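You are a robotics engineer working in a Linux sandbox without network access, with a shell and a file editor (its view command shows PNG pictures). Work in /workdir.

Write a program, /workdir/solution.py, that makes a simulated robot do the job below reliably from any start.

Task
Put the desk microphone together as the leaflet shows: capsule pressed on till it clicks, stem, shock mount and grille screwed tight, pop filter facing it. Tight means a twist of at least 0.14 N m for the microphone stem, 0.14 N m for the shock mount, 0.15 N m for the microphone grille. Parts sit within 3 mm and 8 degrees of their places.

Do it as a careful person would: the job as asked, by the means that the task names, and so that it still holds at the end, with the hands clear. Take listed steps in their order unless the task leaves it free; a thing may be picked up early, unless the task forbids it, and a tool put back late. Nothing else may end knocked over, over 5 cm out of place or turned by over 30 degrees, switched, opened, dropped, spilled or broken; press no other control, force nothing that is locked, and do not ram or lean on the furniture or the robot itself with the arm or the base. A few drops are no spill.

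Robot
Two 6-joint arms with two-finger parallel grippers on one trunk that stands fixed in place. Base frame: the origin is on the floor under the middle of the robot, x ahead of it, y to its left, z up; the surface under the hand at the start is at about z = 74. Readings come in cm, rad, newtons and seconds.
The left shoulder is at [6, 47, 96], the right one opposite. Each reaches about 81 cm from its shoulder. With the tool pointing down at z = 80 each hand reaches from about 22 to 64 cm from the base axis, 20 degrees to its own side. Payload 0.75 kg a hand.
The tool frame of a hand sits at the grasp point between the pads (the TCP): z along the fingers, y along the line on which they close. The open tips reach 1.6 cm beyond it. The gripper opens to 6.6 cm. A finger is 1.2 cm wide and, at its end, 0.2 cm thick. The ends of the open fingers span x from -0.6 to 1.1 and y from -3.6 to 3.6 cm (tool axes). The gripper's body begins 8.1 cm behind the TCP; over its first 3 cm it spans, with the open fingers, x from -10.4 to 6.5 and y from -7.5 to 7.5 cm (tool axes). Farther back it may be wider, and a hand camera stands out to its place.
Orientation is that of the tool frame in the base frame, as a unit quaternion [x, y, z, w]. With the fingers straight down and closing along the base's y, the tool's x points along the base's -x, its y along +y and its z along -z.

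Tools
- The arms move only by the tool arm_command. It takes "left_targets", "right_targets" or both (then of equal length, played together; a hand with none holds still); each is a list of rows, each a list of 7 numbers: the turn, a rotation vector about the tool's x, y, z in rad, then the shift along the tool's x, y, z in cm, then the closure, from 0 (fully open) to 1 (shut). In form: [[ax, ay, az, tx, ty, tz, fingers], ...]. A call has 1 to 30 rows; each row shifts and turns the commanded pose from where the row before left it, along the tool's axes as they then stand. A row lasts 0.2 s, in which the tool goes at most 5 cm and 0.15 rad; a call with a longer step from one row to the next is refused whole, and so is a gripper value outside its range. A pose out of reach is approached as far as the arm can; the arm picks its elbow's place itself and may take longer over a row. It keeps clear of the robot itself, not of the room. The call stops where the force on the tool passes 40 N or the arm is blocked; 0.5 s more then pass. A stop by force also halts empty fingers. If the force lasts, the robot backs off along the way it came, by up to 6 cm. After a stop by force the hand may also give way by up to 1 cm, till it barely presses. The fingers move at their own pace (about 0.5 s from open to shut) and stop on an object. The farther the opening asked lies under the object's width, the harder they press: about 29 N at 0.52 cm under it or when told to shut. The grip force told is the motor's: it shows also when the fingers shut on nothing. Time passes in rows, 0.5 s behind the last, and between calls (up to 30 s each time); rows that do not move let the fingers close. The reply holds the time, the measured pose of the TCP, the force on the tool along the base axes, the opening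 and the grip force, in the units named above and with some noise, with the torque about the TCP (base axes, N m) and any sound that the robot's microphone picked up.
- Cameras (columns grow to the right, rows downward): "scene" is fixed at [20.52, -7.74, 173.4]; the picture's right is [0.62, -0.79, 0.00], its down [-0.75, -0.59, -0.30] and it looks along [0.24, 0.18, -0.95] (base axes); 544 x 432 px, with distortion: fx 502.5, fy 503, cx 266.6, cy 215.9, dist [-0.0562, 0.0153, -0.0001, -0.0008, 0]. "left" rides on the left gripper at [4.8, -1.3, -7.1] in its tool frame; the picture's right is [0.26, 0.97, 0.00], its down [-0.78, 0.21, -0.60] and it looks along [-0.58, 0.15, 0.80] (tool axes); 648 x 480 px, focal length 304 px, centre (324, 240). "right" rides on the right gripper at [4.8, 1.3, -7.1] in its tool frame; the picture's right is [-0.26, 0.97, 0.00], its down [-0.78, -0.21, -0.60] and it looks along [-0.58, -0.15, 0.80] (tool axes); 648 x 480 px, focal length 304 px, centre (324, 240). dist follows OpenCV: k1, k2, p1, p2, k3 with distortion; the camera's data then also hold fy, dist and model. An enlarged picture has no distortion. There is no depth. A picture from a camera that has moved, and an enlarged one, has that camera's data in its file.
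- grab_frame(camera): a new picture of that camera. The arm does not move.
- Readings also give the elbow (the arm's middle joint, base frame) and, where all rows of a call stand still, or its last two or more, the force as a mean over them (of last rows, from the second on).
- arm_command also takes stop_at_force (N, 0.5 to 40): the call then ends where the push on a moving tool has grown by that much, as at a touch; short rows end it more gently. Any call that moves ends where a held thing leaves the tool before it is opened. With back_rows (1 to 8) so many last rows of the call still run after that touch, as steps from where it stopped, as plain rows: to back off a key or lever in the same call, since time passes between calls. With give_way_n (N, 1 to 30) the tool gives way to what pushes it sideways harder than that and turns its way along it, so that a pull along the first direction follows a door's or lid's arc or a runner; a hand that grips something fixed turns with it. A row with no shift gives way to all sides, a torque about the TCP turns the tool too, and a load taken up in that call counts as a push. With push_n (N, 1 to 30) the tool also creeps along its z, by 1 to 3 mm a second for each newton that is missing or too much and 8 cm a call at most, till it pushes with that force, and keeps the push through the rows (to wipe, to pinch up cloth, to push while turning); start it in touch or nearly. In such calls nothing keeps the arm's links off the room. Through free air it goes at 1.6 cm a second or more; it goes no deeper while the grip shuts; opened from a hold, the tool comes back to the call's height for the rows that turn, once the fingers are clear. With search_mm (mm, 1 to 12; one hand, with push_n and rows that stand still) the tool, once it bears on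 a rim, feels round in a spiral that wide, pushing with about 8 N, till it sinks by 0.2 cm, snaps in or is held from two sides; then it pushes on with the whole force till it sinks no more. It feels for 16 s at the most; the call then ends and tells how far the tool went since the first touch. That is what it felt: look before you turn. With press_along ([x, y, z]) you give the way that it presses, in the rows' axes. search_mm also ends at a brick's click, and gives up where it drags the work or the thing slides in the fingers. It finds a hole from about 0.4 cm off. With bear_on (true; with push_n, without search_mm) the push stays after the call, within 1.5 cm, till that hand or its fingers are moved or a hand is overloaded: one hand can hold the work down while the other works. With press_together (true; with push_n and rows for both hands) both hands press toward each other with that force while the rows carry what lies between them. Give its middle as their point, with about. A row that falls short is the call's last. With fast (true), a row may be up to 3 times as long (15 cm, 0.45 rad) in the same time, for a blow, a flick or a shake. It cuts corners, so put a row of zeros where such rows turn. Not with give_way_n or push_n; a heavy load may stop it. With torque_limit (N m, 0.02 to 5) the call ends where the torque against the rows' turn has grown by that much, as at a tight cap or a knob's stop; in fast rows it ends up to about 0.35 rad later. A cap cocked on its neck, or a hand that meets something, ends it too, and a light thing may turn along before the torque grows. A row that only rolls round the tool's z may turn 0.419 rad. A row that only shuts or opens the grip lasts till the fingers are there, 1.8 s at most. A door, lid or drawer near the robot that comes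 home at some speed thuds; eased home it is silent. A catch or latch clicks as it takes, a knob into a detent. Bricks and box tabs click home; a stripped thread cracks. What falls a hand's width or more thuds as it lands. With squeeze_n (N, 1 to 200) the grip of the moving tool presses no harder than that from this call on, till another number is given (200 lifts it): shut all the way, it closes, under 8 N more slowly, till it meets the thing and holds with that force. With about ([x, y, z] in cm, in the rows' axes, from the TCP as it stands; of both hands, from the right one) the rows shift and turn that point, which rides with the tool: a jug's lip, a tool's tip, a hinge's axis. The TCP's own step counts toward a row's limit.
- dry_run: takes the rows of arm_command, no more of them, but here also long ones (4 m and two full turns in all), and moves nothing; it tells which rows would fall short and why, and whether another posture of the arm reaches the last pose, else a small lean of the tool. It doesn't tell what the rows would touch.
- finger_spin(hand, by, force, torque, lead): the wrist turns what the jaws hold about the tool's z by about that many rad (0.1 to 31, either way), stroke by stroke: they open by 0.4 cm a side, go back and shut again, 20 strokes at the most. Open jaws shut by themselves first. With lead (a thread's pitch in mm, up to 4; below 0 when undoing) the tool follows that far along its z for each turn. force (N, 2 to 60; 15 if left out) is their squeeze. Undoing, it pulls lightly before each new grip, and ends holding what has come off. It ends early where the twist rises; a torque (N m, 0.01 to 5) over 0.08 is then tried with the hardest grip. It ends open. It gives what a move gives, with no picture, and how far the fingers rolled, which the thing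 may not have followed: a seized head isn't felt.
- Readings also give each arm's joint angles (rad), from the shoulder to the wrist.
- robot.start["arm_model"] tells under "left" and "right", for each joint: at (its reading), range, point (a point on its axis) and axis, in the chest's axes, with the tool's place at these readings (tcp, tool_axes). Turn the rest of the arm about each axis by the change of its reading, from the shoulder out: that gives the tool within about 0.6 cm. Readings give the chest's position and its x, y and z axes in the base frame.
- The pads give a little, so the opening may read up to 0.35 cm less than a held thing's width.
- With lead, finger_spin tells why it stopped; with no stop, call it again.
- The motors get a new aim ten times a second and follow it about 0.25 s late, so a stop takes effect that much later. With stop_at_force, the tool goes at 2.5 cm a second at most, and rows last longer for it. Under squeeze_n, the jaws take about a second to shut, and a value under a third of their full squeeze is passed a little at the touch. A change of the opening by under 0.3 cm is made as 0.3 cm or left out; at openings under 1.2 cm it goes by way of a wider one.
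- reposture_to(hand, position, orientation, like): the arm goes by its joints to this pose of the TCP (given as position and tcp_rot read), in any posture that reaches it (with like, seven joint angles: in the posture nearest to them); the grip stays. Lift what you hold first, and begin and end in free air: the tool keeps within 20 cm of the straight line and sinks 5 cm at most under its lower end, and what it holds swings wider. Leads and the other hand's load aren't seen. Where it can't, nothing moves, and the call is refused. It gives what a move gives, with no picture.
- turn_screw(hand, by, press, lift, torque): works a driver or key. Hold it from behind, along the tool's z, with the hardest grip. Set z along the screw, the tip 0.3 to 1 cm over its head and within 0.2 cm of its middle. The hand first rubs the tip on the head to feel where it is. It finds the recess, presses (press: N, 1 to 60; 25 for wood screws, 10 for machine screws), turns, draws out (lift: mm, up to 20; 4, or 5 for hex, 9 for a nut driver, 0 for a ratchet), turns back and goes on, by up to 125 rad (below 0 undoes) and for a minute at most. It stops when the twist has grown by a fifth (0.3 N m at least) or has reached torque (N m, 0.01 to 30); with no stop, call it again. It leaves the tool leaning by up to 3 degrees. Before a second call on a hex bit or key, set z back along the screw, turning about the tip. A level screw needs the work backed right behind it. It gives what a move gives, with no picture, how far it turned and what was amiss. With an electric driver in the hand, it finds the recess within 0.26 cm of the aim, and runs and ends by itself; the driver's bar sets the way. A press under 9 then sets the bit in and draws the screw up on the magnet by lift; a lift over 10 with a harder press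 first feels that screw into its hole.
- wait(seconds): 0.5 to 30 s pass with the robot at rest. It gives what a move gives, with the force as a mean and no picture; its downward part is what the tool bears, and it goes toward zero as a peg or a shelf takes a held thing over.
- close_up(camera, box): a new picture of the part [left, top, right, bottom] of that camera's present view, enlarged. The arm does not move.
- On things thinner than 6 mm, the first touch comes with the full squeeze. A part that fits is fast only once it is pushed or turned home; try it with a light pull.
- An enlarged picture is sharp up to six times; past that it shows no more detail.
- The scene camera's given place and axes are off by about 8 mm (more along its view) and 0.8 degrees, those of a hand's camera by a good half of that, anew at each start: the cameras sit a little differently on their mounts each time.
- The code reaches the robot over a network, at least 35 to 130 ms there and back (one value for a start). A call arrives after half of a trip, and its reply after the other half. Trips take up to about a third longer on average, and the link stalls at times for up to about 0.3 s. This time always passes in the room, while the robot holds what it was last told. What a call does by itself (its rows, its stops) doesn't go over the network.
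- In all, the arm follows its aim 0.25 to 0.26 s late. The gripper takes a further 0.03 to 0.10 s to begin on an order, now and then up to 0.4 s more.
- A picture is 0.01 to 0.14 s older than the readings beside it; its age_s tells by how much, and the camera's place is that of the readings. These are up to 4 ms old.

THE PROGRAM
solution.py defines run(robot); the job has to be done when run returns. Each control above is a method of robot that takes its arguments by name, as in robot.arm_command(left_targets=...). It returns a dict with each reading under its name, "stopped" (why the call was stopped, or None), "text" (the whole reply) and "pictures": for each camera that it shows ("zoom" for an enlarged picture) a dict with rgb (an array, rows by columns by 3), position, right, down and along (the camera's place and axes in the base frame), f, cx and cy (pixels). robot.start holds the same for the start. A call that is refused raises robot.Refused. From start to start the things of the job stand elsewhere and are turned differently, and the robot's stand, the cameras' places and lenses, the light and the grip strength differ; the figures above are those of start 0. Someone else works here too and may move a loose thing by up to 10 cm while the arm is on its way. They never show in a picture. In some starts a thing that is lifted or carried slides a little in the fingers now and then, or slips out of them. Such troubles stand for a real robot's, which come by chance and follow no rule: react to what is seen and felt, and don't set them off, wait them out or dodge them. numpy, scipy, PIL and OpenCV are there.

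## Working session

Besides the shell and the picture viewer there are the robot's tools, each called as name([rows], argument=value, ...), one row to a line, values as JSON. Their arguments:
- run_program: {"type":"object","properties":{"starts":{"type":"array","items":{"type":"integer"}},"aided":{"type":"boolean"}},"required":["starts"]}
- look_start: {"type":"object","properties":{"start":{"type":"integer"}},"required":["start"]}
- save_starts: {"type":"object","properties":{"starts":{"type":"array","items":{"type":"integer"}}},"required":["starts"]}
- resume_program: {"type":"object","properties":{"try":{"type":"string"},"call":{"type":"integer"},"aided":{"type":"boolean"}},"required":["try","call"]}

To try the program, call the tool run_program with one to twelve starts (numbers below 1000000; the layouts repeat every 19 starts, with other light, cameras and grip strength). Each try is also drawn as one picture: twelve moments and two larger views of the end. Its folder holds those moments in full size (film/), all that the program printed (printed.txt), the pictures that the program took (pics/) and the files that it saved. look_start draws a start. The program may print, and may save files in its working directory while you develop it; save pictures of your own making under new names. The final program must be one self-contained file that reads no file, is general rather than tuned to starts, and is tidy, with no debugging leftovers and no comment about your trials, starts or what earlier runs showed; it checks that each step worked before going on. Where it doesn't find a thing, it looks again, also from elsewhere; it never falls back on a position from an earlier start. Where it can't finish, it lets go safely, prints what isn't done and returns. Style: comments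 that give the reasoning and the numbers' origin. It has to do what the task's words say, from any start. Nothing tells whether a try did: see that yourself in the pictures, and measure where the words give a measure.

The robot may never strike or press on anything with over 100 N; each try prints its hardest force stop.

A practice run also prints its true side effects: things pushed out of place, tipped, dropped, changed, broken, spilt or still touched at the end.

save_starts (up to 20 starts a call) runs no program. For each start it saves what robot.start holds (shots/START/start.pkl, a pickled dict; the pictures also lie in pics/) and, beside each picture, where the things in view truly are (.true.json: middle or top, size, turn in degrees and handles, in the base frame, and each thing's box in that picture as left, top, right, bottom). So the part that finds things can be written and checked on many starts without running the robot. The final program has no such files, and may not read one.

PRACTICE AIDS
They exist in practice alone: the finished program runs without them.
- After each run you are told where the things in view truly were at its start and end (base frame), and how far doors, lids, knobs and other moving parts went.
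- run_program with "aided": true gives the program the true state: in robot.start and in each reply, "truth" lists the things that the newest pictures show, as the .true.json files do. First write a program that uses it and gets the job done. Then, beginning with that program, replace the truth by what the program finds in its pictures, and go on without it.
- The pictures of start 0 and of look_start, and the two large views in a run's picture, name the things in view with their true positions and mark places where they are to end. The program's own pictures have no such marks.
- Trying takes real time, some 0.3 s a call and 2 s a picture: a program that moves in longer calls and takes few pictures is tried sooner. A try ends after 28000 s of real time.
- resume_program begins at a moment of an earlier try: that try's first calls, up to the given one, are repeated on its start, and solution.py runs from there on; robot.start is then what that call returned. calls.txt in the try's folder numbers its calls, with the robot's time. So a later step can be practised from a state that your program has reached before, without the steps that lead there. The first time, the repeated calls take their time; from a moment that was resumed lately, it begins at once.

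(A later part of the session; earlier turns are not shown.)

```bash
cd /workdir; cat src/d_arm.py src/e_cell.py
```

```text
# ---------------------------------------------------------------- the arms

OPEN = 6.6
LINK_RADIUS = 4.5


def about(axis, angles):
    """Rotation matrices about y (axis 1) or z (axis 2), for one angle or many."""
    R = np.zeros(np.shape(angles) + (3, 3))
    i, j = (axis + 1) % 3, (axis + 2) % 3
    R[..., axis, axis] = 1
    R[..., i, i] = R[..., j, j] = np.cos(angles)
    R[..., j, i] = np.sin(angles)
    R[..., i, j] = -np.sin(angles)
    return R


class Chain:
    """An arm's geometry: shoulder swing and lift, elbow, and a ball wrist (twist, bend, roll).

    The left arm reads its swing, twist and roll the other way round; here both count like the right.
    """

    JOINTS = [0, 1, 3, 4, 5, 6]  # the readings' third joint is fixed

    def __init__(self, model, chest):
        points = np.array(model["point"]) + chest
        self.shoulder = points[1]
        upper = points[3] - points[1]
        self.lengths = norm(np.array([upper, points[5] - points[3], model["tcp"] + chest - points[5]]))
        self.kink = np.arccos(upper[2] / self.lengths[0]) - model["at"][1]
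        self.signs = np.where([1, 0, 0, 1, 0, 1], model["axis"][0][2], 1)
        # The ranges less a margin for the zero errors; it is least at the shoulder's lift, which far reaches need.
        margin = np.array([0.2, 0.05, 0.2, 0.2, 0.2, 0.2])
        self.limits = np.array(model["range"])[self.JOINTS].T + [margin, -margin]
        self.limits[0, 4] = 0.25  # with the wrist near straight, small turns take wild swings of twist and roll

    def links(self, q):
        """The elbow's and the wrist's places and the tool's pose, for one set of angles or many."""
        q = np.moveaxis(q, -1, 0)
        swing = about(2, q[0])
        forearm = swing @ about(1, q[1] + q[2])
        elbow = self.shoulder + self.lengths[0] * (swing @ about(1, q[1] + self.kink))[..., 2]
        wrist = elbow + self.lengths[1] * forearm[..., 2]
        T = np.zeros(q.shape[1:] + (4, 4)) + np.eye(4)
        T[..., :3, :3] = forearm @ about(2, q[3]) @ about(1, q[4]) @ about(2, q[5])
        T[..., :3, 3] = wrist + self.lengths[2] * T[..., :3, 2]
        return elbow, wrist, T

    def tool(self, q):
        return self.links(q)[2]

    def to_wrist(self, T):
        return T[..., :3, 3] - self.lengths[2] * T[..., :3, 2] - self.shoulder

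    def spare(self, T):
        """How much farther the arm could stretch at that tool pose."""
        return self.lengths[:2].sum() - norm(self.to_wrist(T))

    def angles(self, T):
        """The joint angles for one tool pose or many (stretching as far as it goes)."""
        wrist, (upper, fore, _) = self.to_wrist(T), self.lengths
        elbow = np.arccos(np.clip((norm(wrist) ** 2 - upper ** 2 - fore ** 2) / (2 * upper * fore), -1, 1))
        lift = (np.arctan2(norm(wrist[..., :2]), wrist[..., 2])
                - np.arctan2(fore * np.sin(elbow), upper + fore * np.cos(elbow)))
        R = about(1, -lift - elbow) @ about(2, -bearing(wrist)) @ T[..., :3, :3]
        twist = bearing(R[..., 2])
        R = about(2, -twist) @ R
        return np.stack([bearing(wrist), lift - self.kink, elbow + self.kink, twist,
                         np.arctan2(R[..., 0, 2], R[..., 2, 2]), np.arctan2(R[..., 1, 0], R[..., 1, 1])], -1)

    def reaches(self, T, spare=0.4):
        """Whether the joints are in range at that tool pose, with so much stretch left."""
        q = self.angles(T)
        return (self.spare(T) >= spare) & ((q > self.limits[0]) & (q < self.limits[1])).all(-1)

    def within(self, T, spare=1.0):
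        """The pose, drawn level toward the shoulder as far as it takes to leave that much stretch."""
        wrist = self.to_wrist(T)
        most = np.sqrt(max((self.lengths[:2].sum() - spare) ** 2 - wrist[2] ** 2, 0))
        return shift(wrist * [1, 1, 0] * min(0, most / norm(wrist[:2]) - 1)) @ T

    def backed(self, T, distance):
        """The pose from which the hand comes in to T: steeper than a leaning hand points, to pass over things."""
        direction = UP - T[:3, 2]
        return self.within(shift(distance * direction / norm(direction)) @ T, min(1, self.spare(T)))


class Arm:
    """One arm and its camera, moved in true poses: the readings corrected by the calibration."""

    def __init__(self, robot, side):
        self.robot, self.side = robot, side
        self.readings = robot.start
        self.chain = Chain(robot.start["arm_model"][side], np.array(robot.start["chest position"]))
        self.mount = inverse(self.read_pose()) @ camera_pose(robot.start["pictures"][side])
        self.errors = np.zeros(12)  # the joints' zero errors, then the turn and shift of the camera on its mount
        self.forget_slack()
        self.gap = OPEN  # the opening asked for
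        self.load, self.held = None, np.eye(4)  # the name of the part in the fingers, and its pose in the tool frame
        self.way = None  # how it was taken

    def forget_slack(self):
        self.slack = np.zeros(6)  # how far friction leaves each joint behind its command
        self.doubt = np.full(6, 10.0)  # the variance of that estimate

    def read(self, name):
        return self.readings[f"{self.side}_{name}"]

    def read_pose(self):
        return shift(self.read("position")) @ turn(Rotation.from_quat(self.read("tcp_rot")).as_rotvec())

    @property
    def q(self):
        """The true joint angles. The pose reads finer than the joints, except with the wrist straight."""
        coarse = np.array(self.read("joint angles"))[Chain.JOINTS] * self.chain.signs
        fine = self.chain.angles(self.read_pose())
        return (fine if abs(fine - coarse).max() < 0.02 else coarse) + self.errors[:6]

    @property
    def pose(self):
        return self.chain.tool(self.q)

    def pieces(self):
        return finger_pieces(self.pose, self.read("finger_gap"))

    def skin(self):
        """Points on the hand and forearm, for the other arm to keep clear of."""
        elbow, wrist, T = self.chain.links(self.q)
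        line = np.r_[np.linspace(elbow, wrist, 10), np.linspace(wrist, apply(T, -12 * UP), 4)]
        tube = (line[:, None] + LINK_RADIUS * np.r_[np.eye(3), -np.eye(3)]).reshape(-1, 3)
        return np.concatenate([tube, apply(T, GRIPPER_SKIN)] + [apply(P, solid.corners) for solid, P in self.pieces()])

    def distances(self, q, gap, points):
        """How far the points lie from the forearm, hand and load at these joint angles, up to 5 cm.

        The fingers work close to things and are guided by eye, so they are granted 0.7 cm.
        """
        elbow, wrist, T = self.chain.links(q)
        share = np.clip((points - wrist) @ (elbow - wrist) / self.chain.lengths[1] ** 2, 0, 1)
        distances = np.minimum(norm(points - wrist - share[:, None] * (elbow - wrist)) - LINK_RADIUS, 5)
        local = apply(inverse(T), points)
        near = (abs(local - [-2, 0, -6]) < [14, 13, 21]).all(1)
        local = local[near]
        folded = np.c_[local[:, 0], abs(local[:, 1]) - gap / 2, local[:, 2]]
        distances[near] = np.min(
            [distances[near], norm(local - np.clip(local, -20 * UP, -13 * UP)) - LINK_RADIUS]
            + [solid.distance(local) for solid in GRIPPER] + [solid.distance(folded) + 0.7 for _, solid in FINGERS[3:]]
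            + [solid.distance(apply(inverse(self.held), local)) + 0.7 for solid in SHAPES.get(self.load, [])], 0)
        return distances

    def clearance(self, q, gap, points):
        """The least distance from the points and from the table."""
        T = self.chain.tool(q)
        finger = FINGER.reshape(-1, 3) + Y * gap / 2
        tips = apply(T, np.r_[finger, finger * [1, -1, 1]])
        if self.load:
            tips = np.r_[tips, apply(T @ self.held, CORNERS[self.load]) + 0.5 * UP]
        lowest = min(tips[:, 2].min() + 0.7, apply(T, GRIPPER_SKIN)[:, 2].min())
        return min(lowest - TABLE, self.distances(q, gap, points).min())

    def heading(self, point):
        return bearing(point - self.chain.shoulder)

    def on_mount(self, errors):
        """The camera's true pose in the tool frame, given these errors."""
        return shift(errors[9:]) @ self.mount @ turn(errors[6:9])

    def look(self):
        data = self.robot.grab_frame(camera=self.side)["pictures"][self.side]
        return Picture(data, self.pose @ self.on_mount(self.errors), self.pieces())

    def viewpoint(self, target, aside, lean, roll, distance):
        """A tool pose from which the camera sees the target in the upper part of its picture, above the fingers."""
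        aim = self.mount[:3, :3] @ [0, -0.42, 1]
        sight = hand_pose(self.heading(target) + aside, lean)
        T = sight @ turn(UP * roll) @ aligning(aim / norm(aim), UP)
        return placed(T, target - distance * sight[:3, 2] - T[:3, :3] @ self.mount[:3, 3])

    def send(self, steps, **options):
        """Run rows (turn and shift) with the present grip; tells why they were stopped, if they were."""
        rows = [[*map(float, step), 1 - self.gap / OPEN] for step in steps]
        for first in range(0, len(rows), 30):
            self.readings = self.robot.arm_command(**{f"{self.side}_targets": rows[first:first + 30]}, **options)
            if self.readings["stopped"]:
                self.forget_slack()  # a stop resets the command to the reading
                break
        return self.readings["stopped"]

    def lag(self, q):
        """Sag and friction band of each joint (rad). Both grow with the lever of the hand's weight; the
        factors are the command less the reading, over moves in both directions at several reaches."""
        elbow, _, T = self.chain.links(q)
        out = np.array([np.cos(q[0]), np.sin(q[0]), 0])
        levers = np.array([0, (T[:3, 3] - self.chain.shoulder) @ out, (T[:3, 3] - elbow) @ out, 0, 0, 0])
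        return -1e-3 * levers * [0, 0.39, 0.28, 0, 0, 0], 1e-3 * (abs(levers) * [0, 0.285, 0.25, 0, 0, 0] + [2, 0, 0, 3, 4, 3])

    def follow(self, path, touching=False, lead=1, **options):
        """Go through these joint angles, one row each, leading every joint by its sag and friction."""
        start, slack, steps = self.q, self.slack, []
        command = self.chain.tool(start - self.errors[:6] + slack + self.lag(start)[0])
        for q in path:
            sag, band = self.lag(q)
            sense = np.clip((q - start) / 2e-3, -1, 1)
            slack = lead * (sense * band + (1 - abs(sense)) * np.clip(self.slack, -band, band))
            change = difference(command, self.chain.tool(q - self.errors[:6] + slack + sag))
            count = int(max(norm(change[:3]) / 0.145, norm(change[3:]) / 4.8)) + 1  # a row's limits
            for _ in range(count):
                steps.append((change.reshape(2, 3) @ command[:3, :3]).ravel() / count)
                command = nudged(command, change / count)
        stopped = self.send(steps, **options)
        if not stopped:
            self.slack = q + slack - self.q
        if not stopped and not touching:
            # In free air a joint that moved trails by just its band; what is left over is an error of the estimate.
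            moved = self.q - start
            seen = np.where((abs(moved) > 3e-3) & (moved * (q - start) > 0), np.sign(moved) * band,
                            np.clip(self.slack, -band, band))
            self.doubt += 0.05 + (abs(q - start).max() / 0.1) ** 2
            gain = self.doubt / (self.doubt + 1) * (seen != self.slack)
            self.slack += gain * (seen - self.slack)
            self.doubt *= 1 - gain
        return stopped

    def line(self, goal, step=1.5):
        start = self.pose
        change = difference(start, goal)
        count = int(max(norm(change[:3]) / 0.1, norm(change[3:]) / step)) + 1
        return [self.chain.angles(nudged(start, change * k / count)) for k in range(1, count + 1)]

    def arc(self, corners):
        """Joint angles from corner to corner, spaced to 1.6 cm and 0.12 rad of the tool: a stretched arm
        that is driven faster trails so far that it counts as blocked."""
        path = []
        for a, b in zip(corners, corners[1:]):
            fine = np.linspace(a, b, 60)
            T = self.chain.tool(fine)
            turned = Rotation.from_matrix(T[1:, :3, :3] @ T[:-1, :3, :3].transpose(0, 2, 1)).magnitude()
            rows = np.r_[0, np.cumsum(np.maximum(norm(np.diff(T[:, :3, 3], axis=0)) / 1.6, turned / 0.12))]
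            for share in np.interp(np.linspace(0, rows[-1], int(rows[-1]) + 2)[1:], rows, np.linspace(0, 1, 60)):
                path.append(a + (b - a) * share)
        return path

    def move(self, goal, **options):
        return self.follow(self.line(goal), **options)

    def glide(self, goal, step=1.0):
        """A straight move in short calls, each aimed anew; it keeps within about 0.1 cm of the line."""
        start = self.pose
        change = difference(start, goal)
        count = int(norm(change[3:]) / step) + 1
        for k in range(1, count + 1):
            self.move(nudged(start, change * k / count))

    def ease(self):
        """Take the command back to where the arm stands, so that it neither pushes nor creeps on when jolted."""
        self.follow([self.q], touching=True, lead=0)

    def lower(self, goal, deepest, give=0.25):
        """Feel straight down through goal until the hand trails by give, which takes a few newtons, or is
        deepest below it. Returns the height over goal at which it ended."""
        aim = height = self.pose[2, 3] - goal[2, 3]
        while height - aim < give and height > -deepest:
            aim = min(aim, height) - 0.2
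            self.move(shift(UP * aim) @ goal, touching=True)
            height = self.pose[2, 3] - goal[2, 3]
        return height

    def fingers(self, gap):
        self.gap = min(gap, OPEN)
        self.send([np.zeros(6)])
        return self.read("finger_gap")



# ---------------------------------------------------------------- the work place

ORDER = ("stem", "mount", "body", "capsule", "grille", "foam", "post", "filter")  # as in the leaflet
LYING = {name: 90 * DEG for name in ORDER} | {"stem": 100 * DEG}  # the tilt of a part on its side
CELLS = grid(np.arange(20, 84), np.arange(-46, 47)) + UP * TABLE


def stances(name, fallen):
    """The headings and tilts in which to look for a part. The stem is laid out lying, the others standing."""
    standing = [(heading, 0) for heading in np.arange(0, 360, 360 if name in ROUND else 8) * DEG]
    if name not in ORDER or not (fallen or name == "stem"):
        return standing
    lying = [(heading, LYING[name]) for heading in np.arange(0, 360, 12) * DEG]
    return standing + lying + [(0, np.pi)] * (fallen and name in ROUND)


class Cell:
    """What is known of the work place, how it is found out, and how a hand gets about in it."""

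    def __init__(self, robot):
        self.robot = robot
        self.left, self.right = self.arms = Arm(robot, "left"), Arm(robot, "right")
        self.first_view = robot.start["pictures"]["scene"]
        self.scene = camera_pose(self.first_view)  # the scene camera's pose, corrected once the hands have seen the base
        self.poses = {}  # of the parts that are not in a hand
        self.built, self.fast = ["base"], ["base"]  # the parts that are on their seats, and those that are home
        # Points on all else that stands on the table. Until that is mapped, the hands stay 15 cm up
        # and short of the far edge, where the leaflet stands.
        self.others = CELLS[::3] + UP * np.where(CELLS[::3, :1] > 65, 27, 15)
        self.homes = {arm: self.home(arm) for arm in self.arms}

    # ---- getting about

    def obstacles(self, arm=None, without=()):
        points = [apply(T, SKIN[name]) for name, T in self.poses.items() if name not in without]
        return np.concatenate([self.others] + points + [other.skin() for other in self.arms if arm and other is not arm])

    def home(self, arm):
        """Folded up by the shoulder, swung to where the arm hides least of the table from the scene camera."""
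        q = arm.chain.angles(placed(hand_pose(0), arm.chain.shoulder + [22, 0, 8]))
        rays = np.linspace(DESK[::5], self.scene[:3, 3], 30)
        swung = [q + np.eye(6)[0] * angle * DEG for angle in (0, 25, -25, 50, -50, 75, -75)]
        return min(swung, key=lambda q: (arm.distances(q, OPEN, rays.reshape(-1, 3)) < 3).reshape(30, -1).any(0).sum())

    def route(self, arm, goal):
        """The lowest way to these joint angles that keeps 2.5 cm from everything, or as much as its ends do.

        Only a short way is direct; others pass at least 11 cm up, over any loose part that has been moved unseen.
        """
        points, start, routes = self.obstacles(arm), arm.q, []
        least = 12.6 + (GRIPS[arm.load][0] if arm.load else 0)
        options = list(itertools.product(least + np.array([0, 4, 8, 13, 19]), (0, 8, 18)))
        short = norm((arm.chain.tool(goal) - arm.pose)[:2, 3]) < 5
        for height, inward in [(0, 0)] * int(short) + options:
            vias = []
            for q in (start, goal):
                T = arm.chain.tool(q)
                T[2, 3] = max(T[2, 3], TABLE + height)
                via = arm.chain.angles(arm.chain.within(T, 0.5 + inward))
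                vias.append(via if via[4] > 0.25 and abs(via - q)[3:].max() < 0.8 else np.r_[via[:3], q[3:]])
            path = arm.arc([start, *vias, goal] if height else [start, goal])
            room = np.array([arm.clearance(q, arm.gap, points) for q in [start] + path])
            rows = np.arange(len(room))
            wanted = np.minimum(2.5, np.minimum(room[0] + 0.25 * rows, room[-1] + 0.25 * rows[::-1]) - 0.3)
            routes.append(((room - wanted).min(), path))
            if routes[-1][0] >= 0:
                break
        margin, path = max(routes, key=lambda route: route[0])
        if margin < -1.8:
            raise Trouble(f"no free way for the {arm.side} hand")
        return path

    def travel(self, arm, goal):
        """Go to these joint angles, round whatever is known."""
        for _ in range(3):
            if abs(arm.q - goal).max() < 0.01 or not arm.follow(self.route(arm, goal)):
                return
            if arm.load and arm.read("finger_gap") < 0.3:
                break
        raise Trouble(f"the {arm.side} hand was stopped on its way")

    def use(self, arm):
        """Get the other arm out of the way."""
        for other in self.arms:
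            if other is not arm and abs(other.q - self.homes[other]).max() > 0.1:
                self.travel(other, self.homes[other])

    def view(self, arm, target, aside=0, lean=30, roll=0, distance=32):
        """A picture of the target from the free viewpoint nearest to the one asked for (degrees, cm), if any."""
        asked, points = np.array([aside, lean, distance]), self.obstacles(arm)
        options = itertools.product((-25, -12, 0, 12, 25), range(10, 61, 5), (26, 29, 32, 36, 40))
        for aside, lean, distance in sorted(options, key=lambda option: norm((option - asked) / [25, 15, 8])):
            T = arm.viewpoint(target, aside * DEG, lean * DEG, roll * DEG, distance)
            q = arm.chain.angles(T)
            if arm.chain.reaches(T, 2.5) and abs(q[3]) < 1.3 and arm.clearance(q, OPEN, points) > 3:
                self.travel(arm, q)
                return [arm.look()]
        return []

    # ---- finding things

    def overview(self):
        """One sharp picture of the work area, pieced together from enlargements of the scene camera's view."""
        self.use(None)
        whole = Picture(self.first_view, camera_pose(self.first_view))
        zoom = 11 / whole.scale(DESK.mean(0))  # 11 px per cm shows the smallest part 23 px wide
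        area = CELLS[CELLS[:, 0] < 77][::7]
        pixels = whole.project(np.r_[area, area + UP * 8])
        pixels = pixels[whole.inside(pixels)]
        low, tile = pixels.min(0), whole.size / zoom
        size = (np.ptp(pixels, axis=0) * zoom).astype(int)
        centre = (whole.centre - low) * zoom
        canvas = np.full((size[1], size[0], 3), 128, np.uint8)
        for index in np.unique((pixels - low) // (0.9 * tile), axis=0):
            corner = np.clip(low + (0.9 * index - 0.05) * tile, 0, whole.size - tile)
            piece = self.robot.close_up(camera="scene", box=[int(v) for v in (*corner, *(corner + tile))])["pictures"]["zoom"]
            k = whole.focal * zoom / piece["f"]
            cv2.warpAffine(piece["rgb"], np.c_[np.eye(2) * k, centre - k * np.array([piece["cx"], piece["cy"]])],
                           tuple(size.tolist()), canvas, borderMode=cv2.BORDER_TRANSPARENT)
        return Picture(dict(rgb=canvas, f=whole.focal * zoom, cx=centre[0], cy=centre[1]), self.scene)

    def sweep(self, aside=0):
        """Pictures of the whole table from the hands."""
        pictures = []
        for arm, y in ((self.left, 14), (self.right, -16)):
            self.use(arm)
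            for x in (34, 48, 62):
                pictures += self.view(arm, np.array([x, y, TABLE]), aside)
        return pictures

    def pieces(self, without=()):
        return [(solid, T) for name, T in self.poses.items() if name not in without for solid in SHAPES[name]]

    def judge(self, name, guess, pictures):
        """The mean likeness in the three best of the nearest pictures that show the place, and the best fit."""
        centre, fits = middle(name, guess), []
        for picture in sorted(pictures, key=lambda picture: -picture.scale(centre)):
            picture = picture.behind(self.pieces([name]))
            if len(fits) < 6 and picture.shows(name, guess):
                fits.append(refined(picture, name, best_match(picture, name, guess, 1.5)[1]))
        fits = sorted(fits, key=lambda fit: -fit[0])[:3]
        return (np.mean([score for score, _ in fits]), fits[0][1]) if fits else (0, guess)

    def identify(self, names, pictures, fallen=False):
        """Search one picture after the other for these parts; all pictures judge what is found."""
        for picture in pictures:
            names = [name for name in names if name not in self.poses]
            if not names:
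                return
            unexplained = ~picture.bare & (cv2.dilate(picture.mask(self.pieces() + picture.blockers), None, iterations=4) == 0)
            found = [(*self.judge(name, T, pictures), name)
                     for name in names for T in candidates(picture, name, stances(name, fallen), unexplained)]
            for score, T, name in sorted(found, key=lambda one: -one[0]):
                apart = all(solid.distance(apply(inverse(P), middle(name, T))) > 0.5 for solid, P in self.pieces())
                if score > 0.42 and apart and name not in self.poses:
                    self.poses[name] = T

    def chart(self, pictures):
        """Map what else stands about: a cell holds something up to where a picture sees the table through it."""
        voxels = CELLS[:, None] + UP * np.arange(0.5, 28)[:, None]
        free, taken = np.zeros((2, *voxels.shape[:2]))
        for picture in pictures:
            known = picture.mask(self.pieces() + picture.blockers) > 0
            pixels, scale = picture.project(voxels), picture.scale(voxels)
            inside = picture.inside(pixels)
            free += inside & (picture.lookup(distance_transform_edt(picture.bare & ~known), pixels) > 0.5 * scale)
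            taken += (inside & ~picture.lookup(picture.bare, pixels)
                      & (picture.lookup(distance_transform_edt(~known), pixels) > scale))
        solid = np.cumprod(free <= 0.1 * taken, 1) > 0
        solid &= (solid & (taken > 0))[:, :3].any(1)[:, None]
        solid &= KDTree(np.concatenate([apply(T, SKIN[name]) for name, T in self.poses.items()])).query(CELLS)[0][:, None] > 1.5
        # What has other things behind it is carved too little; nothing stands free that is much taller than wide.
        solid = solid.reshape(64, 93, -1)
        solid &= np.arange(28) < 4.5 + 3.5 * distance_transform_edt(solid[..., 0])[..., None]
        self.others = voxels[(solid & ~binary_erosion(solid, border_value=1)).reshape(free.shape)]
```

```bash
cd /workdir; cat src/f_plan.py src/g_hand.py
```

```text
# ---------------------------------------------------------------- choosing grips and places

# What each part goes on, and how high its underside is over that one's: at first touch, and when home.
Seat = collections.namedtuple("Seat", "support rim home")
SEATS = {"stem": Seat("base", 3.2, 2.2), "mount": Seat("stem", 4.6, 3.7), "body": Seat("mount", 4.4, 1.65),
         "capsule": Seat("body", 9.15, 8.45), "grille": Seat("body", 8.4, 7.85), "foam": Seat("grille", 4.4, 0.2),
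         "post": Seat("base", 2.8, 1.3), "filter": Seat("post", 11.7, 10.2)}
# Where a part is carried: the height over its underside and its width there. The base is slid by its stud.
GRIPS = {"base": (3.45, 0.7), "stem": (2.6, 1.8), "mount": (3.2, 5.4), "body": (6.3, 4.1), "capsule": (1.5, 2.0),
         "grille": (2.6, 4.1), "foam": (3.0, 5.6), "post": (9.4, 1.2), "filter": (9.0, 0.7)}
KNOB = (0.7, 2.6)
# The same for turning the screwed parts, whose axis must then be the tool's: the TCP's height when they are home.
TWISTS = {"stem": (2.2, 2.6), "mount": (3.9, 5.4), "grille": (2.8, 4.1)}
PAD = np.array([0.5, 0, 0.6])  # the middle of the pads, in the tool frame
TURNS = {"base": 1, "post": 4, "filter": 2}  # how many turns about its axis leave a part alike; round ones get 24
STROKE = 2.2  # the roll joint turns screws between minus and plus this angle

Grasp = collections.namedtuple("Grasp", "tool width cost")  # the tool's pose in the part's frame
Way = collections.namedtuple("Way", "cost arm grasp pose key")  # an arm's hold on a part at a pose


def grasps(name):
    """The fingers close across the part's axis and lean along it. Steep leans serve for a part that lies;
    a thin one is then taken with the very tips, which must stay off the table, and the stem also by its knob."""
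    headings = range(0, {"base": 360, "post": 90}.get(name, 1), 15)
    most = 50 if name == "base" else 150 if name in ("mount", "capsule") else 120
    found = []
    for heading, lean in itertools.product(headings, range(-most, most + 1, 10)):
        backs = (0, 0.45, 0.85) if name in ("stem", "capsule", "post") and abs(lean) > 30 else (0,)
        for (height, width), back in itertools.product([GRIPS[name]] + [KNOB] * (name == "stem" and lean > 60), backs):
            centre = UP * height + STUD * (name == "base")
            tool = shift(centre) @ hand_pose(heading * DEG, lean * DEG) @ shift(-PAD - UP * back)
            found.append(Grasp(tool, width, 5 * back + (heading > 0 and name == "post") / 2))
    return found


GRASPS = {name: grasps(name) for name in GRIPS}


def opening(width):
    return min(width + 1.6, OPEN)


def seat(name, poses):
    """The part's pose when home, upright over the top of its support."""
    support, rim, home = SEATS[name]
    axis = {"stem": STUD, "post": PEG}.get(name, 0)
    top = apply(poses[support], axis + UP * rim)
    return shift(top + UP * (home - rim)) @ turn(UP * bearing(poses["base" if name in ROUND else support][:2, 0]))


def assembled(base, before=None):
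    """The poses of the parts that are on the base when the turn of that part comes, or at the end."""
    poses = {"base": base}
    for name in itertools.takewhile(lambda name: name != before, ORDER):
        poses[name] = seat(name, poses)
    return poses


BUILT = assembled(np.eye(4))


def twisting_pose(arm, name, part, roll):
    """The hand upright over a screwed part, with its roll joint at that angle."""
    centre = apply(part, UP * TWISTS[name][0])
    return placed(hand_pose(arm.heading(centre) - roll), centre)


def effort(arm, T):
    """Upright hands with the camera on the near side, and joints far from their ends, are the most exact."""
    twist, bend, roll = np.moveaxis(arm.chain.angles(T), -1, 0)[3:]
    terms = [np.arccos(np.clip(-T[..., 2, 2], -1, 1)) / 0.8, twist / 1.2, roll / 2.5,
             np.maximum(0, 6 - arm.chain.spare(T)) / 3, np.maximum(0, 0.6 - bend) / 0.25]
    return np.square(terms).sum(0) + np.maximum(0, 2 * T[..., 2, 0])


def crowding(arm, T, gap, points):
    """The cost of the hand's least clearance as it comes in to T: none from 2.5 cm on, endless under 0.8."""
    least = 2.5
    for back in (0, 3, 7):
        pose = arm.chain.backed(T, back)
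        least = min(least, arm.clearance(arm.chain.angles(pose), gap, points) if arm.chain.reaches(pose, 0.3) else 0)
        if least < 0.8:
            return np.inf
    return (2.5 - least) ** 2


class Holds:
    """The ways to hold a part at a pose among these points, and to lift it straight from there.

    Their efforts are known at once, for each arm, grasp and turn about the part's axis; the dearer
    clearance is worked out only for those that come into question.
    """

    def __init__(self, arms, name, pose, points, lift=2.5):
        self.arms, self.grasps, self.known = arms, GRASPS[name], {}
        self.points = points[(norm(points - pose[:3, 3]) < 28) | (points[:, 2] > TABLE + 12)]
        count = TURNS.get(name, 24)
        self.variants = np.array([pose @ turn(UP * 2 * np.pi * k / count) for k in range(count)])
        tools = self.variants @ np.array([[grasp.tool] for grasp in self.grasps])
        # The hand points down, and closes level or, on a round part that lies, nearly so.
        slant = abs(tools[..., 2, 1])
        fitting = (tools[..., 2, 2] < -0.45) & (slant < (0.55 if name in ROUND else 0.1))
        self.efforts = np.full((2, *fitting.shape), np.inf)
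        for efforts, arm in zip(self.efforts, arms):
            T = tools[fitting]
            possible = arm.chain.reaches(T) & (arm.chain.spare(shift(lift * UP) @ T) > 0.3)
            efforts[fitting] = np.where(possible, effort(arm, T), np.inf)
        self.efforts += 5 * slant + [[grasp.cost] for grasp in self.grasps]

    def way(self, key):
        """The cheapest way for one arm and grasp."""
            arm, grasp, efforts = self.arms[key[0]], self.grasps[key[1]], self.efforts[key]
            best = Way(np.inf, arm, grasp, None, key)
            for k in np.argsort(efforts):
                if efforts[k] >= best.cost:
                    break
                cost = efforts[k] + crowding(arm, self.variants[k] @ grasp.tool, opening(grasp.width), self.points)
                if cost < best.cost:
                    best = Way(cost, arm, grasp, self.variants[k], key)
            self.known[key] = best


def cheapest(*holds, limit=np.inf):
    """The least joint cost under limit (or else inf), and the ways, of holds that share arm and grasp."""
    bounds, best = sum(one.efforts.min(-1) for one in holds), (np.inf, *[None] * len(holds))
    for key in sorted(np.ndindex(bounds.shape), key=bounds.item):
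        if bounds[key] >= min(limit, best[0]):
            break
        if holds[0].way(key).cost < np.inf:
            ways = [one.way(key) for one in holds]
            if sum(way.cost for way in ways) < min(limit, best[0]):
                best = (sum(way.cost for way in ways), *ways)
    return best


class Planner(Cell):
    """Chooses which hand takes a part and how, where the microphone is built, and where parts wait."""

    def __init__(self, robot):
        super().__init__(robot)
        self.site = None  # the base's pose for building

    def cloud(self, poses, without=()):
        return np.concatenate([self.others] + [apply(T, SKIN[name]) for name, T in poses.items() if name not in without])

    def holds(self, name, pose=None, poses=None):
        """The holds on the part where it is, or at that pose, with the others where they are, or at poses."""
        return Holds(self.arms, name, self.poses[name] if pose is None else pose, self.cloud(poses or self.poses, [name]))

    def seatings(self, name, poses):
        """The holds in which the part can be seated."""
        lift = SEATS[name].rim - SEATS[name].home + 1.5
        return Holds(self.arms, name, seat(name, poses), self.cloud(poses, [name]), lift)

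    def steadying(self, poses):
        """The cost and the tool pose of the left hand's hold on the body: level, between mount and grille."""
        centre, points, options = poses["body"][:3, 3] + 5.3 * UP, self.cloud(poses, ROUND[:5]), []
        for aside in np.arange(-40, 41, 10) * DEG:
            T = placed(hand_pose(self.left.heading(centre) + aside, 88 * DEG), centre) @ shift(-0.4 * X)
            options.append((effort(self.left, T) / 10 + crowding(self.left, T, OPEN, points), T))
        return min(options, key=lambda option: option[0])

    def hindrance(self, site):
        """A function that tells how far points lie outside the base's lane and the hands' room round the stud."""
        base, stud = self.poses["base"], apply(site, STUD)
        rim = apply(base, SKIN["base"][SKIN["base"][:, 2] < 0.3])[:, :2]
        lane = KDTree(np.linspace(rim, rim + (site - base)[:2, 3], 20).reshape(-1, 2))
        return lambda points: np.minimum(lane.query(points[:, :2])[0] - 1.8, norm((points - stud)[:, :2]) - 9)

    def in_the_way(self, site):
        outside = self.hindrance(site)
        return [name for name in ROUND
                if name not in self.built and outside(apply(self.poses[name], SKIN[name])).min() < 0]

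    def choose_site(self):
        """The right hand must stand upright over the grille with room to turn, the left reach the body from
        the side, and the post and filter come straight from their board. Few parts should have to be moved."""
        base, sites = self.poses["base"], []
        racked = {name: self.poses[name] for name in RACKED}
        fixed = self.cloud(racked)
        for spot in [apply(base, STUD), *grid(np.arange(33, 50, 2), np.arange(-20, 7, 2))]:
            site = shift((spot - apply(base, STUD)) * [1, 1, 0]) @ base
            spare = self.right.chain.spare(twisting_pose(self.right, "grille", assembled(site)["grille"], 0))
            if spare > 2.5 and self.hindrance(site)(fixed[fixed[:, 2] < TABLE + 4]).min() > 0:
                way = norm(site[:3, 3] - base[:3, 3])
                sites.append((len(self.in_the_way(site)) + way / 15 + (max(0, 7 - spare) / 3) ** 2, site))
        picks = {"post": self.holds("post", poses=racked), "filter": self.holds("filter", poses={"board": racked["board"]})}
        best = (np.inf, None)
        for cost, site in sorted(sites, key=lambda one: one[0]):
            if cost + 2 > best[0]:  # the holds cost this much at the least
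                break
            poses = assembled(site)
            twists = [twisting_pose(self.right, "stem", poses["stem"], roll) for roll in np.linspace(-STROKE, STROKE, 9)]
            cost += 2 * max(crowding(self.right, T, OPEN, fixed) for T in twists) + self.steadying(poses | racked)[0]
            for name, holds in picks.items():
                least = cheapest(holds)[0]
                if cost < best[0] and least < np.inf:
                    both = cheapest(holds, self.seatings(name, assembled(site, name)), limit=least + best[0] - cost)[0]
                    cost += min(20, both - least)
            best = min(best, (cost, site), key=lambda one: one[0])
        if best[1] is None:
            raise Trouble("there is no room to build the microphone")
        self.site = best[1]

    def leg(self):
        """A hold on the stud and how far it can slide the base toward the site, the farther the better."""
        base, holds = self.poses["base"], self.holds("base")
        way, points = (self.site - base)[:3, 3] * [1, 1, 0], self.obstacles(without=["base"])
        steps, best = np.linspace(0, way, int(norm(way) / 3) + 2), (np.inf, None, None)
        for key in sorted(np.ndindex(holds.efforts.shape[:2]), key=holds.efforts[..., 0].item):
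            if holds.efforts[key][0] + 3 >= best[0]:
                break
            worst, arm, grasp, *_ = pick = holds.way(key)
            for k, step in enumerate(steps[1:], 1):
                T = shift(step) @ base @ grasp.tool
                worst = max(worst, effort(arm, T) + crowding(arm, T, opening(grasp.width), points))
                if worst + 3 >= best[0]:
                    break
                best = min(best, ((worst + 3) * (len(steps) - 1) / k, pick, step), key=lambda one: one[0])
        if best[1] is None:
            raise Trouble("no hand can slide the base")
        return best[1:]

    def onward(self, name):
        """The poses of all parts when this one's turn comes."""
        poses = self.poses | ({} if self.built[1:] else {"base": self.site})
        return poses | {other: T for other, T in assembled(poses["base"], name).items() if other not in self.built}

    def carriage(self, name, pose=None):
        """The cost, the pick and the put of taking the part to its seat in one hold, when its turn comes."""
        later = self.onward(name)
        return cheapest(self.holds(name, pose, later), self.seatings(name, later))

    def spots(self, name, near):
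        """Free spots for the part: near that place, with room round them, and about 48 cm from a shoulder,
        where that hand can lean any way."""
        spots = grid(np.arange(29, 57, 3), np.arange(-35, 30, 3)) + UP * TABLE
        room = KDTree(self.cloud(self.poses, [name])[:, :2]).query(spots[:, :2])[0]
        room = np.minimum(room - 2.5, self.hindrance(self.site)(spots)) - RADIUS[name]
        reach = np.min([abs(norm((spots - arm.chain.shoulder)[:, :2]) - 48) for arm in self.arms], 0)
        order = np.argsort(norm(spots - near) / 20 + reach / 6 + np.maximum(0, 5 - room) / 2)
        return spots[order[room[order] > 0.5]]

    def staging(self, name):
        """A pick and a put that stand the part on a free spot, or else lay it there so that it can be stood up."""
        picks, later, spots = self.holds(name), self.onward(name), self.spots(name, self.poses[name][:3, 3])
        seatings, best = self.seatings(name, later), (np.inf, None, None)
        for rank, spot in enumerate(spots[:80:2]):
            pose = resting(name, spot)
            cost, pick, put = cheapest(picks, self.holds(name, pose), limit=best[0] - rank / 4)
            if cost < np.inf:
                cost += rank / 4 + min(30, cheapest(self.holds(name, pose, later), seatings, limit=30)[0])
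                best = min(best, (cost, pick, put), key=lambda one: one[0])
        for spot in spots[:20:2] if best[1] is None else []:
            standing = self.holds(name, resting(name, spot))
            for heading in np.arange(0, 360, 15) * DEG:
                lying = self.holds(name, resting(name, spot, heading, LYING[name]))
                cost, pick, put = cheapest(picks, lying, limit=best[0])
                if cost < np.inf:
                    cost += cheapest(lying, standing, limit=best[0] - cost)[0]
                    best = min(best, (cost, pick, put), key=lambda one: one[0])
        if best[1] is None:
            raise Trouble(f"no hand can set the {name} down anywhere")
        return best[1:]


# ---------------------------------------------------------------- handling parts

class Handler(Planner):
    """Takes parts, sets them down and slides the base, each time guided by the hand's own camera."""

    def find(self, arm, name, guess, radius):
        """The pose of a loose part that should be within radius of the guess."""
        picture = arm.look().behind(self.pieces([name]))
        tilting = 0.02 if name in RACKED else 0.01
        yawing = 0.001 if name in ROUND and abs(guess[2, 2]) > 0.5 else 0.15
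        fit = best_fit(picture, SHAPES[name], best_match(picture, name, guess, radius)[1],
                       [tilting, tilting, yawing, 0.5, 0.5, 0.25], 0.2)
        if fit.quality < 0.3:
            raise Trouble(f"the {name} is not where it was expected")
        self.poses[name] = fit.pose
        return fit.pose

    def measure(self, arm):
        """Find how the load sits in the fingers; returns the picture, with the load as a thing in the way.

        The pads centre it and square it up, but it may slide between them and pivot about y.
        """
        name, T, picture = arm.load, arm.pose, arm.look()
        planned = inverse(arm.way.grasp.tool)
        guess = T @ shift(PAD - apply(planned @ inverse(arm.held), PAD)) @ planned  # as planned, but slid as last seen
        fit = best_fit(picture, SHAPES[name], guess, [0.003, 0.015, 0.003, 0.3, 0.08, 0.3], 0.25, T @ shift(PAD))
        if fit.quality < 0.25 or arm.read("finger_gap") < 0.3:
            raise Trouble(f"the {name} is not in the fingers")
        arm.held = inverse(T) @ fit.pose
        return picture.behind([(solid, fit.pose) for solid in SHAPES[name]])

    def close_on(self, arm, name, width):
        """Foam would be squashed flat by the full force, so it is only narrowed by 0.3 cm."""
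        if abs(arm.fingers(width - 0.3 if name == "foam" else 0) - width) > 0.6:
            raise Trouble(f"the fingers have missed the {name}")

    def grip(self, name, way):
        """Close the fingers on a loose part, finding it anew twice on the way in."""
        arm, tool, pose = way.arm, way.grasp.tool, way.pose
        self.use(arm)
        arm.fingers(opening(way.grasp.width))
        self.travel(arm, arm.chain.angles(arm.chain.backed(pose @ tool, 7)))
        pose = self.find(arm, name, pose, 2)
        for back in (6.5, 3.5):
            arm.glide(arm.chain.backed(pose @ tool, back), 1.5)
        arm.glide(self.find(arm, name, pose, 0.4) @ tool)
        self.close_on(arm, name, way.grasp.width)

    def take(self, name, way):
        arm = way.arm
        self.grip(name, way)
        arm.load, arm.way, arm.held = name, way, inverse(way.grasp.tool)
        del self.poses[name]
        arm.glide(shift(2.5 * UP) @ arm.pose, 0.7)  # straight up, which frees a part from its peg
        self.measure(arm)

    def let_go(self, arm, gap, back=4):
        """Stop pushing, so that the hand doesn't spring when it opens, and back away."""
        arm.ease()
        arm.fingers(gap)
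        arm.load = None
        arm.glide(arm.chain.backed(arm.pose, back), 1.4)

    def put(self, way):
        """Set the load down on the table."""
        arm, name = way.arm, way.arm.load
        self.travel(arm, arm.chain.angles(shift(2.5 * UP) @ way.pose @ way.grasp.tool))
        self.measure(arm)
        goal = way.pose @ inverse(arm.held)
        arm.glide(shift(0.8 * UP) @ goal)
        arm.lower(goal, 1.2)
        self.let_go(arm, opening(way.grasp.width))
        self.poses[name] = way.pose
        self.find(arm, name, way.pose, 0.7)
        arm.move(arm.chain.backed(arm.pose, 3))

    def arrange(self, urgent):
        """Move the parts that stand in the way, or that no easy hold takes to their seats. If an urgent one
        can't be taken, its nearest neighbour is moved first; the others wait for their turn."""
        moves = collections.Counter()
        for _ in range(16):
            loose = [name for name in ORDER if name not in self.built and (name in ROUND or not self.racked(name))]
            hindering = self.in_the_way(self.site)
            todo = [name for name in loose
                    if name in hindering or self.carriage(name)[0] >= (10 if moves[name] < 3 else np.inf)]
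            costs = {name: cheapest(self.holds(name))[0] for name in loose}
            name = min((name for name in todo if costs[name] < np.inf), key=costs.get, default=None)
            if name is None:
                stuck = [self.poses[name][:3, 3] for name in todo if name in urgent + hindering]
                if not stuck:
                    return
                name = min((name for name in loose if costs[name] < np.inf and not moves[name]),
                           key=lambda name: norm(self.poses[name][:3, 3] - stuck[0]), default=None)
            if name is None:
                break
            moves[name] += 1
            pick, put = self.staging(name)
            self.take(name, pick)
            self.put(put)
        raise Trouble("the parts can't be laid out within reach")

    def racked(self, name):
        return self.poses[name][2, 3] > TABLE + 0.6 and self.poses[name][2, 2] > 0.9

    def slide(self):
        """Slide the base to the site by its stud: it is heavier than a hand may lift."""
        for _ in range(6):
            if norm((self.site - self.poses["base"])[:2, 3]) < 1.5:
                self.site = self.poses["base"]
                return
            way, step = self.leg()
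            arm = way.arm
            self.grip("base", way)
            start = arm.pose
            aim = step
            for _ in range(4):  # against the base's friction the hand trails by up to 3 cm, so it aims beyond
                arm.follow(arm.line(shift(aim) @ start, 0.8), touching=True)
                gone = (arm.pose - start)[:3, 3] * [1, 1, 0]
                if norm(step - gone) < 0.6:
                    break
                aim = aim + step - gone
            self.poses["base"] = shift(gone) @ self.poses["base"]
            self.let_go(arm, opening(way.grasp.width), 7)
            self.find(arm, "base", self.poses["base"], 2)
        raise Trouble("the base doesn't come to its place")
```

```bash
cd /workdir; cat src/h_join.py src/i_job.py
```

```text
# ---------------------------------------------------------------- joining parts

def rolls(angle, step):
    """Rows that roll the tool by that angle, in steps of at most that size."""
    count = int(abs(angle) / step) + 1
    return [np.r_[0, 0, angle / count, 0, 0, 0]] * count


class Fitter(Handler):
    """Seats the parts and makes them fast."""

    def sight(self, picture, name, rise=0.0):
        """Find all that is fast as one shape, and then one part by itself, since the body and the post have
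        play. That part is expected so much higher than when it is home."""
        base = resting("base", middle("base", self.poses["base"]), bearing(self.poses["base"][:, 0]))
        solids = [solid.moved(BUILT[part]) for part in self.fast for solid in SHAPES[part]]
        fit = best_fit(picture.behind(self.pieces(self.fast)), solids, base, [0.01, 0.01, 0.03, 0.5, 0.5, 0.3], 0.4)
        if fit.quality < 0.3:
            raise Trouble("the microphone is not where it was")
        self.poses |= {part: fit.pose @ BUILT[part] for part in self.built}
        if name != "base":
            fit = best_fit(picture.behind(self.pieces([name])), SHAPES[name], shift(rise * UP) @ self.poses[name],
                           [0.015, 0.015, 0.01, 0.12, 0.12, 0.08 + rise / 2], 0.15)
            self.poses[name] = fit.pose
        return fit.quality

    def tap(self, arm, goal, spot, rim, deepest):
        """Rise, come down over the spot and feel for the seat. The friction in the joints is steady only after
        some way in one direction, hence the run-up. Returns the height reached."""
        arm.move(shift(spot + UP * (rim + 1.1)) @ goal)
        if (arm.pose - goal)[2, 3] < rim + 0.4:
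            return -np.inf  # a thread has caught and holds the hand down
        arm.move(shift(spot + UP * (rim + 0.45)) @ goal)
        return arm.lower(shift(spot) @ goal, deepest)

    def feel(self, arm, name, goal):
        """Tap at the likeliest spots round the goal, where the part touches its seat, until it sinks in."""
        rim, needed = 0.0, 0.8
        if SEATS[name].rim - SEATS[name].home < 1.2:
            # These sink in by 0.3 to 0.6 cm, no more than the eye errs; a tap beside the hole tells the rim's height.
            rim, needed = self.tap(arm, goal, 0.5 * goal[:3, 1], 0.3, 1.2), 0.2
        spots = grid(*[np.linspace(-0.6, 0.6, 31)] * 2)
        belief = np.exp(-0.5 * (norm(spots) / 0.2) ** 2)
        for _ in range(8):
            if self.tap(arm, goal, spots[belief.argmax()], rim, needed + 0.1 - rim) < rim - needed:
                return True
            # A part finds its hole from about 0.15 cm off, so the hole is unlikely to be that near to this tap.
            belief *= 1 - 0.9 * np.exp(-(norm((spots - (arm.pose - goal)[:3, 3])[:, :2]) / 0.15) ** 4)
        return False

    def insert(self, name, way):
        """Carry the load to its seat, let it sink in as far as it goes by itself, and let go."""
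        arm, (support, rim, home) = way.arm, SEATS[name]
        spin = inverse(seat(name, self.poses)) @ way.pose
        goal = shift(UP * (rim - home)) @ way.pose @ inverse(arm.held)
        self.travel(arm, arm.chain.angles(arm.chain.within(shift(3.5 * UP) @ goal, 0.3)))
        for _ in range(4):
            for height in (2.2, 1.5):
                arm.glide(shift(height * UP) @ goal)
                self.sight(self.measure(arm), support)
                goal = shift(UP * (rim - home)) @ seat(name, self.poses) @ spin @ inverse(arm.held)
            if name == "foam" or self.feel(arm, name, goal):
                break
        else:
            arm.glide(shift(2.5 * UP) @ goal)
            raise Trouble(f"the {name} doesn't find its seat")
        if name == "foam":  # it centres itself on the grille's dome and drags with about 4 N, slipping a little
            arm.glide(shift(UP * (home - rim - 0.6)) @ goal, 0.5)
        else:
            arm.ease()
            arm.lower(arm.pose, rim - home, 0.4)
        self.let_go(arm, opening(way.grasp.width))
        self.poses[name] = seat(name, self.poses)
        self.built.append(name)
        if self.sight(arm.look(), name, 0.4 * (name in TWISTS)) < 0.25:
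            raise Trouble(f"the {name} has not stayed on its seat")
        arm.move(arm.chain.backed(arm.pose, 3))

    def come_over(self, name, tool, rise):
        """Bring the right hand to a pose for work on a seated part; tool gives it from the part's pose."""
        arm = self.right
        self.travel(arm, arm.chain.angles(arm.chain.backed(tool(self.poses[name]), 5)))
        if self.sight(arm.look(), name, rise) < 0.25:
            raise Trouble(f"the {name} is not on its seat")
        pose = self.poses[name].copy()
        pose[2, 3] = seat(name, self.poses)[2, 3]  # from above, heights are seen best on the whole microphone
        goal = tool(pose)
        arm.glide(arm.chain.backed(goal, 4))
        return goal

    def steady_body(self):
        """The body turns freely in the mount, so the left hand holds it while the grille is screwed on."""
        arm = self.left
        self.use(arm)
        cost, T = self.steadying(self.poses)
        if cost == np.inf:
            raise Trouble("the left hand can't get at the body")
        arm.fingers(OPEN)
        self.travel(arm, arm.chain.angles(arm.chain.backed(T, 7)))
        for back in (4, 0):
            before = middle("body", self.poses["body"])
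            self.sight(arm.look(), "body")
            T = shift(middle("body", self.poses["body"]) - before) @ T
            arm.glide(arm.chain.backed(T, back))
        self.close_on(arm, "body", GRIPS["body"][1])

    def twist(self, arm):
        """The torque against tightening (N m)."""
        return -np.dot(arm.read("wrist_torque"), arm.pose[:3, 2])

    def stroke(self, arm):
        """Roll on to the stroke's end; tells whether the thread has come tight on the way.

        A free thread takes up to 0.1 N m and the reading errs by 0.05, so tight is 0.35 N m, which leaves
        well over the 0.15 asked. Or it is 0.25 N m kept up for 0.3 rad: then the whole base turns, or the pads slip.
        """
        while arm.q[5] < STROKE - 0.1:
            if arm.send(rolls(min(STROKE - arm.q[5], 2.8), 0.1), torque_limit=0.18):
                twists = []
                while len(twists) < 10 or (len(twists) < 30 and max(twists[-3:]) > 0.17):
                    arm.send(rolls(0.02, 0.1))
                    twists.append(self.twist(arm))
                    if np.mean(twists[-2:]) > 0.35 or sum(twist > 0.25 for twist in twists) >= 15:
                        return True
        return False

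    def screw(self, name):
        """Turn the part home in strokes of 0.7 turns; the threads take three to five turns."""
        arm, width = self.right, TWISTS[name][1]
        if name == "grille":
            self.steady_body()
        else:
            self.use(arm)
        arm.fingers(opening(width))
        goal = self.come_over(name, lambda pose: twisting_pose(arm, name, pose, -STROKE), 0.4)
        for _ in range(14):
            arm.glide(goal)
            arm.ease()
            self.close_on(arm, name, width)
            tight = self.stroke(arm)
            if tight:
                break
            arm.fingers(opening(width))
            arm.send(rolls(-STROKE - arm.q[5], 0.4))
        self.let_go(arm, opening(width), 5)
        if name == "grille":
            self.let_go(self.left, OPEN, 7)
        if not tight:
            raise Trouble(f"the {name} doesn't come tight")

    def press(self, name, forces):
        """Press the part down with the shut fingertips, harder and harder; tells whether it clicked."""
        arm, clicked = self.right, False
        self.use(arm)
        arm.fingers(OPEN)
        goal = self.come_over(name, lambda pose: placed(hand_pose(arm.heading(pose[:3, 3])), apply(pose, UP * HEIGHT[name]))
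                              @ shift([-0.6, 0, -1.6]), 0.1)  # the middle of the fingertips on the part's top
        arm.fingers(0)
        arm.glide(shift(1.2 * UP) @ goal)
        arm.lower(goal, 0.8)
        for force in forces:
            arm.send([np.zeros(6)] * 5, push_n=force)
            clicked = bool(arm.readings.get("heard"))
            if clicked:
                break
        arm.forget_slack()
        arm.glide(shift(3 * UP) @ goal)
        arm.fingers(OPEN)
        return clicked

    def fasten(self, name):
        """The body, the post and the filter just rest on their seats."""
        if name in TWISTS:
            self.screw(name)
        elif name == "capsule" and not self.press(name, (10, 16, 20, 24, 27, 30, 30)):
            raise Trouble("the capsule doesn't click")
        elif name == "foam":
            self.press(name, (6,))
        self.fast.append(name)


# ---------------------------------------------------------------- the job

class Job(Fitter):
    """The steps in their order, and what is done when one fails."""

    explored = False

    def calibrate(self):
        """Look at the base from ten sides and rolls with each hand; returns those pictures, truly placed."""
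        calibration = self.calibration = Calibration(self.arms)
        calibration.new_place(self.poses["base"])
        shots = []
        for arm in self.arms:
            self.use(arm)
            pictures, count = [], 0
            for k, roll in enumerate((0, 70, 140, 100, 30, -40, -110, -140, -70, 0)):
                view = (0, 25, -25)[k % 3], (20, 45)[k % 2], roll, (26, 32, 32, 26)[k % 4]
                for picture in self.view(arm, calibration.base()[:3, 3], *view):
                    span = 0.24 if count == 0 else 0.12 if count < 4 else 0.04  # the aim gets surer with each view
                    guess = sighted(picture, SHAPES["base"], calibration.base(), span)
                    fit = Fit(picture, SHAPES["base"], guess, [0.15] * 3 + [3] * 3, 0.7)
                    pictures.append(picture)
                    shots.append((arm, arm.q - arm.errors[:6], picture))
                    if fit.quality > 0.5:
                        calibration.add_base(arm, picture, fit)
                        count += 1
            if count < 6:
                raise Trouble(f"the {arm.side} hand doesn't see the base well enough")
            calibration.add_fingers(arm, pictures)
        for arm, q, picture in shots:
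            T = arm.chain.tool(q + arm.errors[:6])
            picture.pose, picture.blockers = T @ arm.on_mount(arm.errors), finger_pieces(T, OPEN)
        return [picture for _, _, picture in shots]

    def search(self, names, pictures):
        """Find these parts; those that don't show may have fallen over, and are then looked for from elsewhere."""
        self.identify(names, pictures)
        for aside in (None, 25, -25):
            missing = [name for name in names if name not in self.poses]
            if missing and aside:
                pictures[1:1] = self.sweep(aside)
            self.identify(missing, pictures[:7], fallen=True)
        if "rack" in self.poses:
            rack = self.poses.pop("rack")
            self.poses |= {name: rack @ T for name, T in RACKED.items()}

    def explore(self):
        """Find the base, calibrate the arms on it, then find the other parts and map what else stands about."""
        self.poses = {}
        scene = self.overview()
        self.search(["base"], [scene])
        if "base" not in self.poses:
            raise Trouble("the base is nowhere to be seen")
        pictures = self.calibrate()
        self.scene = scene.pose = self.calibration.base() @ inverse(self.poses["base"]) @ self.scene
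        self.poses["base"] = self.calibration.base()
        pictures = [scene] + self.sweep() + pictures
        self.search(["rack", *ROUND], pictures)
        self.chart(pictures)
        self.explored = True

    def seated(self, name):
        """Whether a look from the side shows the part on its seat."""
        self.use(self.right)
        pictures = self.view(self.right, middle(name, seat(name, self.poses)), lean=45, distance=26)
        self.poses[name] = seat(name, self.poses)
        if not pictures or self.sight(pictures[0], name, 0.4 * (name in TWISTS)) < 0.45:
            del self.poses[name]
        return name in self.poses

    def survey(self):
        """Check on every part, and search for those that are not where they were."""
        pictures = [self.overview()] + self.sweep()
        for name in [name for name in self.poses if name not in self.built[1:]]:
            score, self.poses[name] = self.judge(name, self.poses[name], pictures)
            if score < 0.3:
                del self.poses[name]
        self.search(["base"], pictures)
        if "base" not in self.poses:
            raise Trouble("the base is nowhere to be seen")
        self.built = self.fast.copy()
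        self.poses |= {name: self.poses["base"] @ BUILT[name] for name in self.built}
        for name in ORDER[len(self.fast) - 1:][:1]:  # the part in work may or may not be on its seat
            if (name not in self.poses or self.poses[name][2, 3] > TABLE + 1.6) and self.seated(name):
                self.built.append(name)
        missing = [name for name in ORDER if name not in self.poses]
        self.search(["rack"] * (not RACKED.keys() & self.poses.keys()) + missing, pictures)

    def work(self):
        for name in ORDER:
            if name not in self.poses:
                raise Trouble(f"the {name} is nowhere to be seen")
        if not self.built[1:]:
            self.choose_site()
            self.arrange([])
            self.slide()
        for name in ORDER:
            if name not in self.built:
                if self.carriage(name)[0] >= 10:
                    self.arrange([name])
                _, pick, put = self.carriage(name)
                self.take(name, pick)
                self.insert(name, put)
            if name not in self.fast:
                self.fasten(name)
        self.use(None)

    def unload(self, arm):
        """Set the load down on a free spot, in whatever stance the present hold allows, or else where it is."""
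        name = arm.load
        ways = (self.holds(name, resting(name, spot, *stance)).way(arm.way.key)
                for spot in self.spots(name, arm.pose[:3, 3])[:12] for stance in stances(name, True)[::3])
        try:
            self.put(next(way for way in ways if way.cost < np.inf))
        except (Trouble, StopIteration):
            if arm.load and arm.read("finger_gap") > 0.3:
                arm.lower(arm.pose, arm.pose[2, 3] - TABLE)

    def recover(self):
        """Get both hands empty and clear, whatever they were doing."""
        for arm in reversed(self.arms):
            if arm.load and arm.read("finger_gap") > 0.3:
                self.unload(arm)
            if abs(arm.q - self.homes[arm]).max() > 0.1:
                self.let_go(arm, opening(arm.read("finger_gap")))
        self.use(None)
        for arm in self.arms:
            arm.fingers(OPEN)

    def persist(self):
        """After any trouble, let go, look at everything again and go on from what is found."""
        for attempt in range(12):
            try:
                if attempt:
                    self.recover()
                if not self.explored:
                    self.explore()
                elif attempt:
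                    self.survey()
                return self.work()
            except (Trouble, self.robot.Refused) as trouble:
                print(f"Looking again: {trouble}.")
        with contextlib.suppress(Trouble, self.robot.Refused):
            self.recover()
        print("Not done:", ", ".join(name for name in ORDER if name not in self.fast) or "taking the hands away")


def run(robot):
    Job(robot).persist()
```

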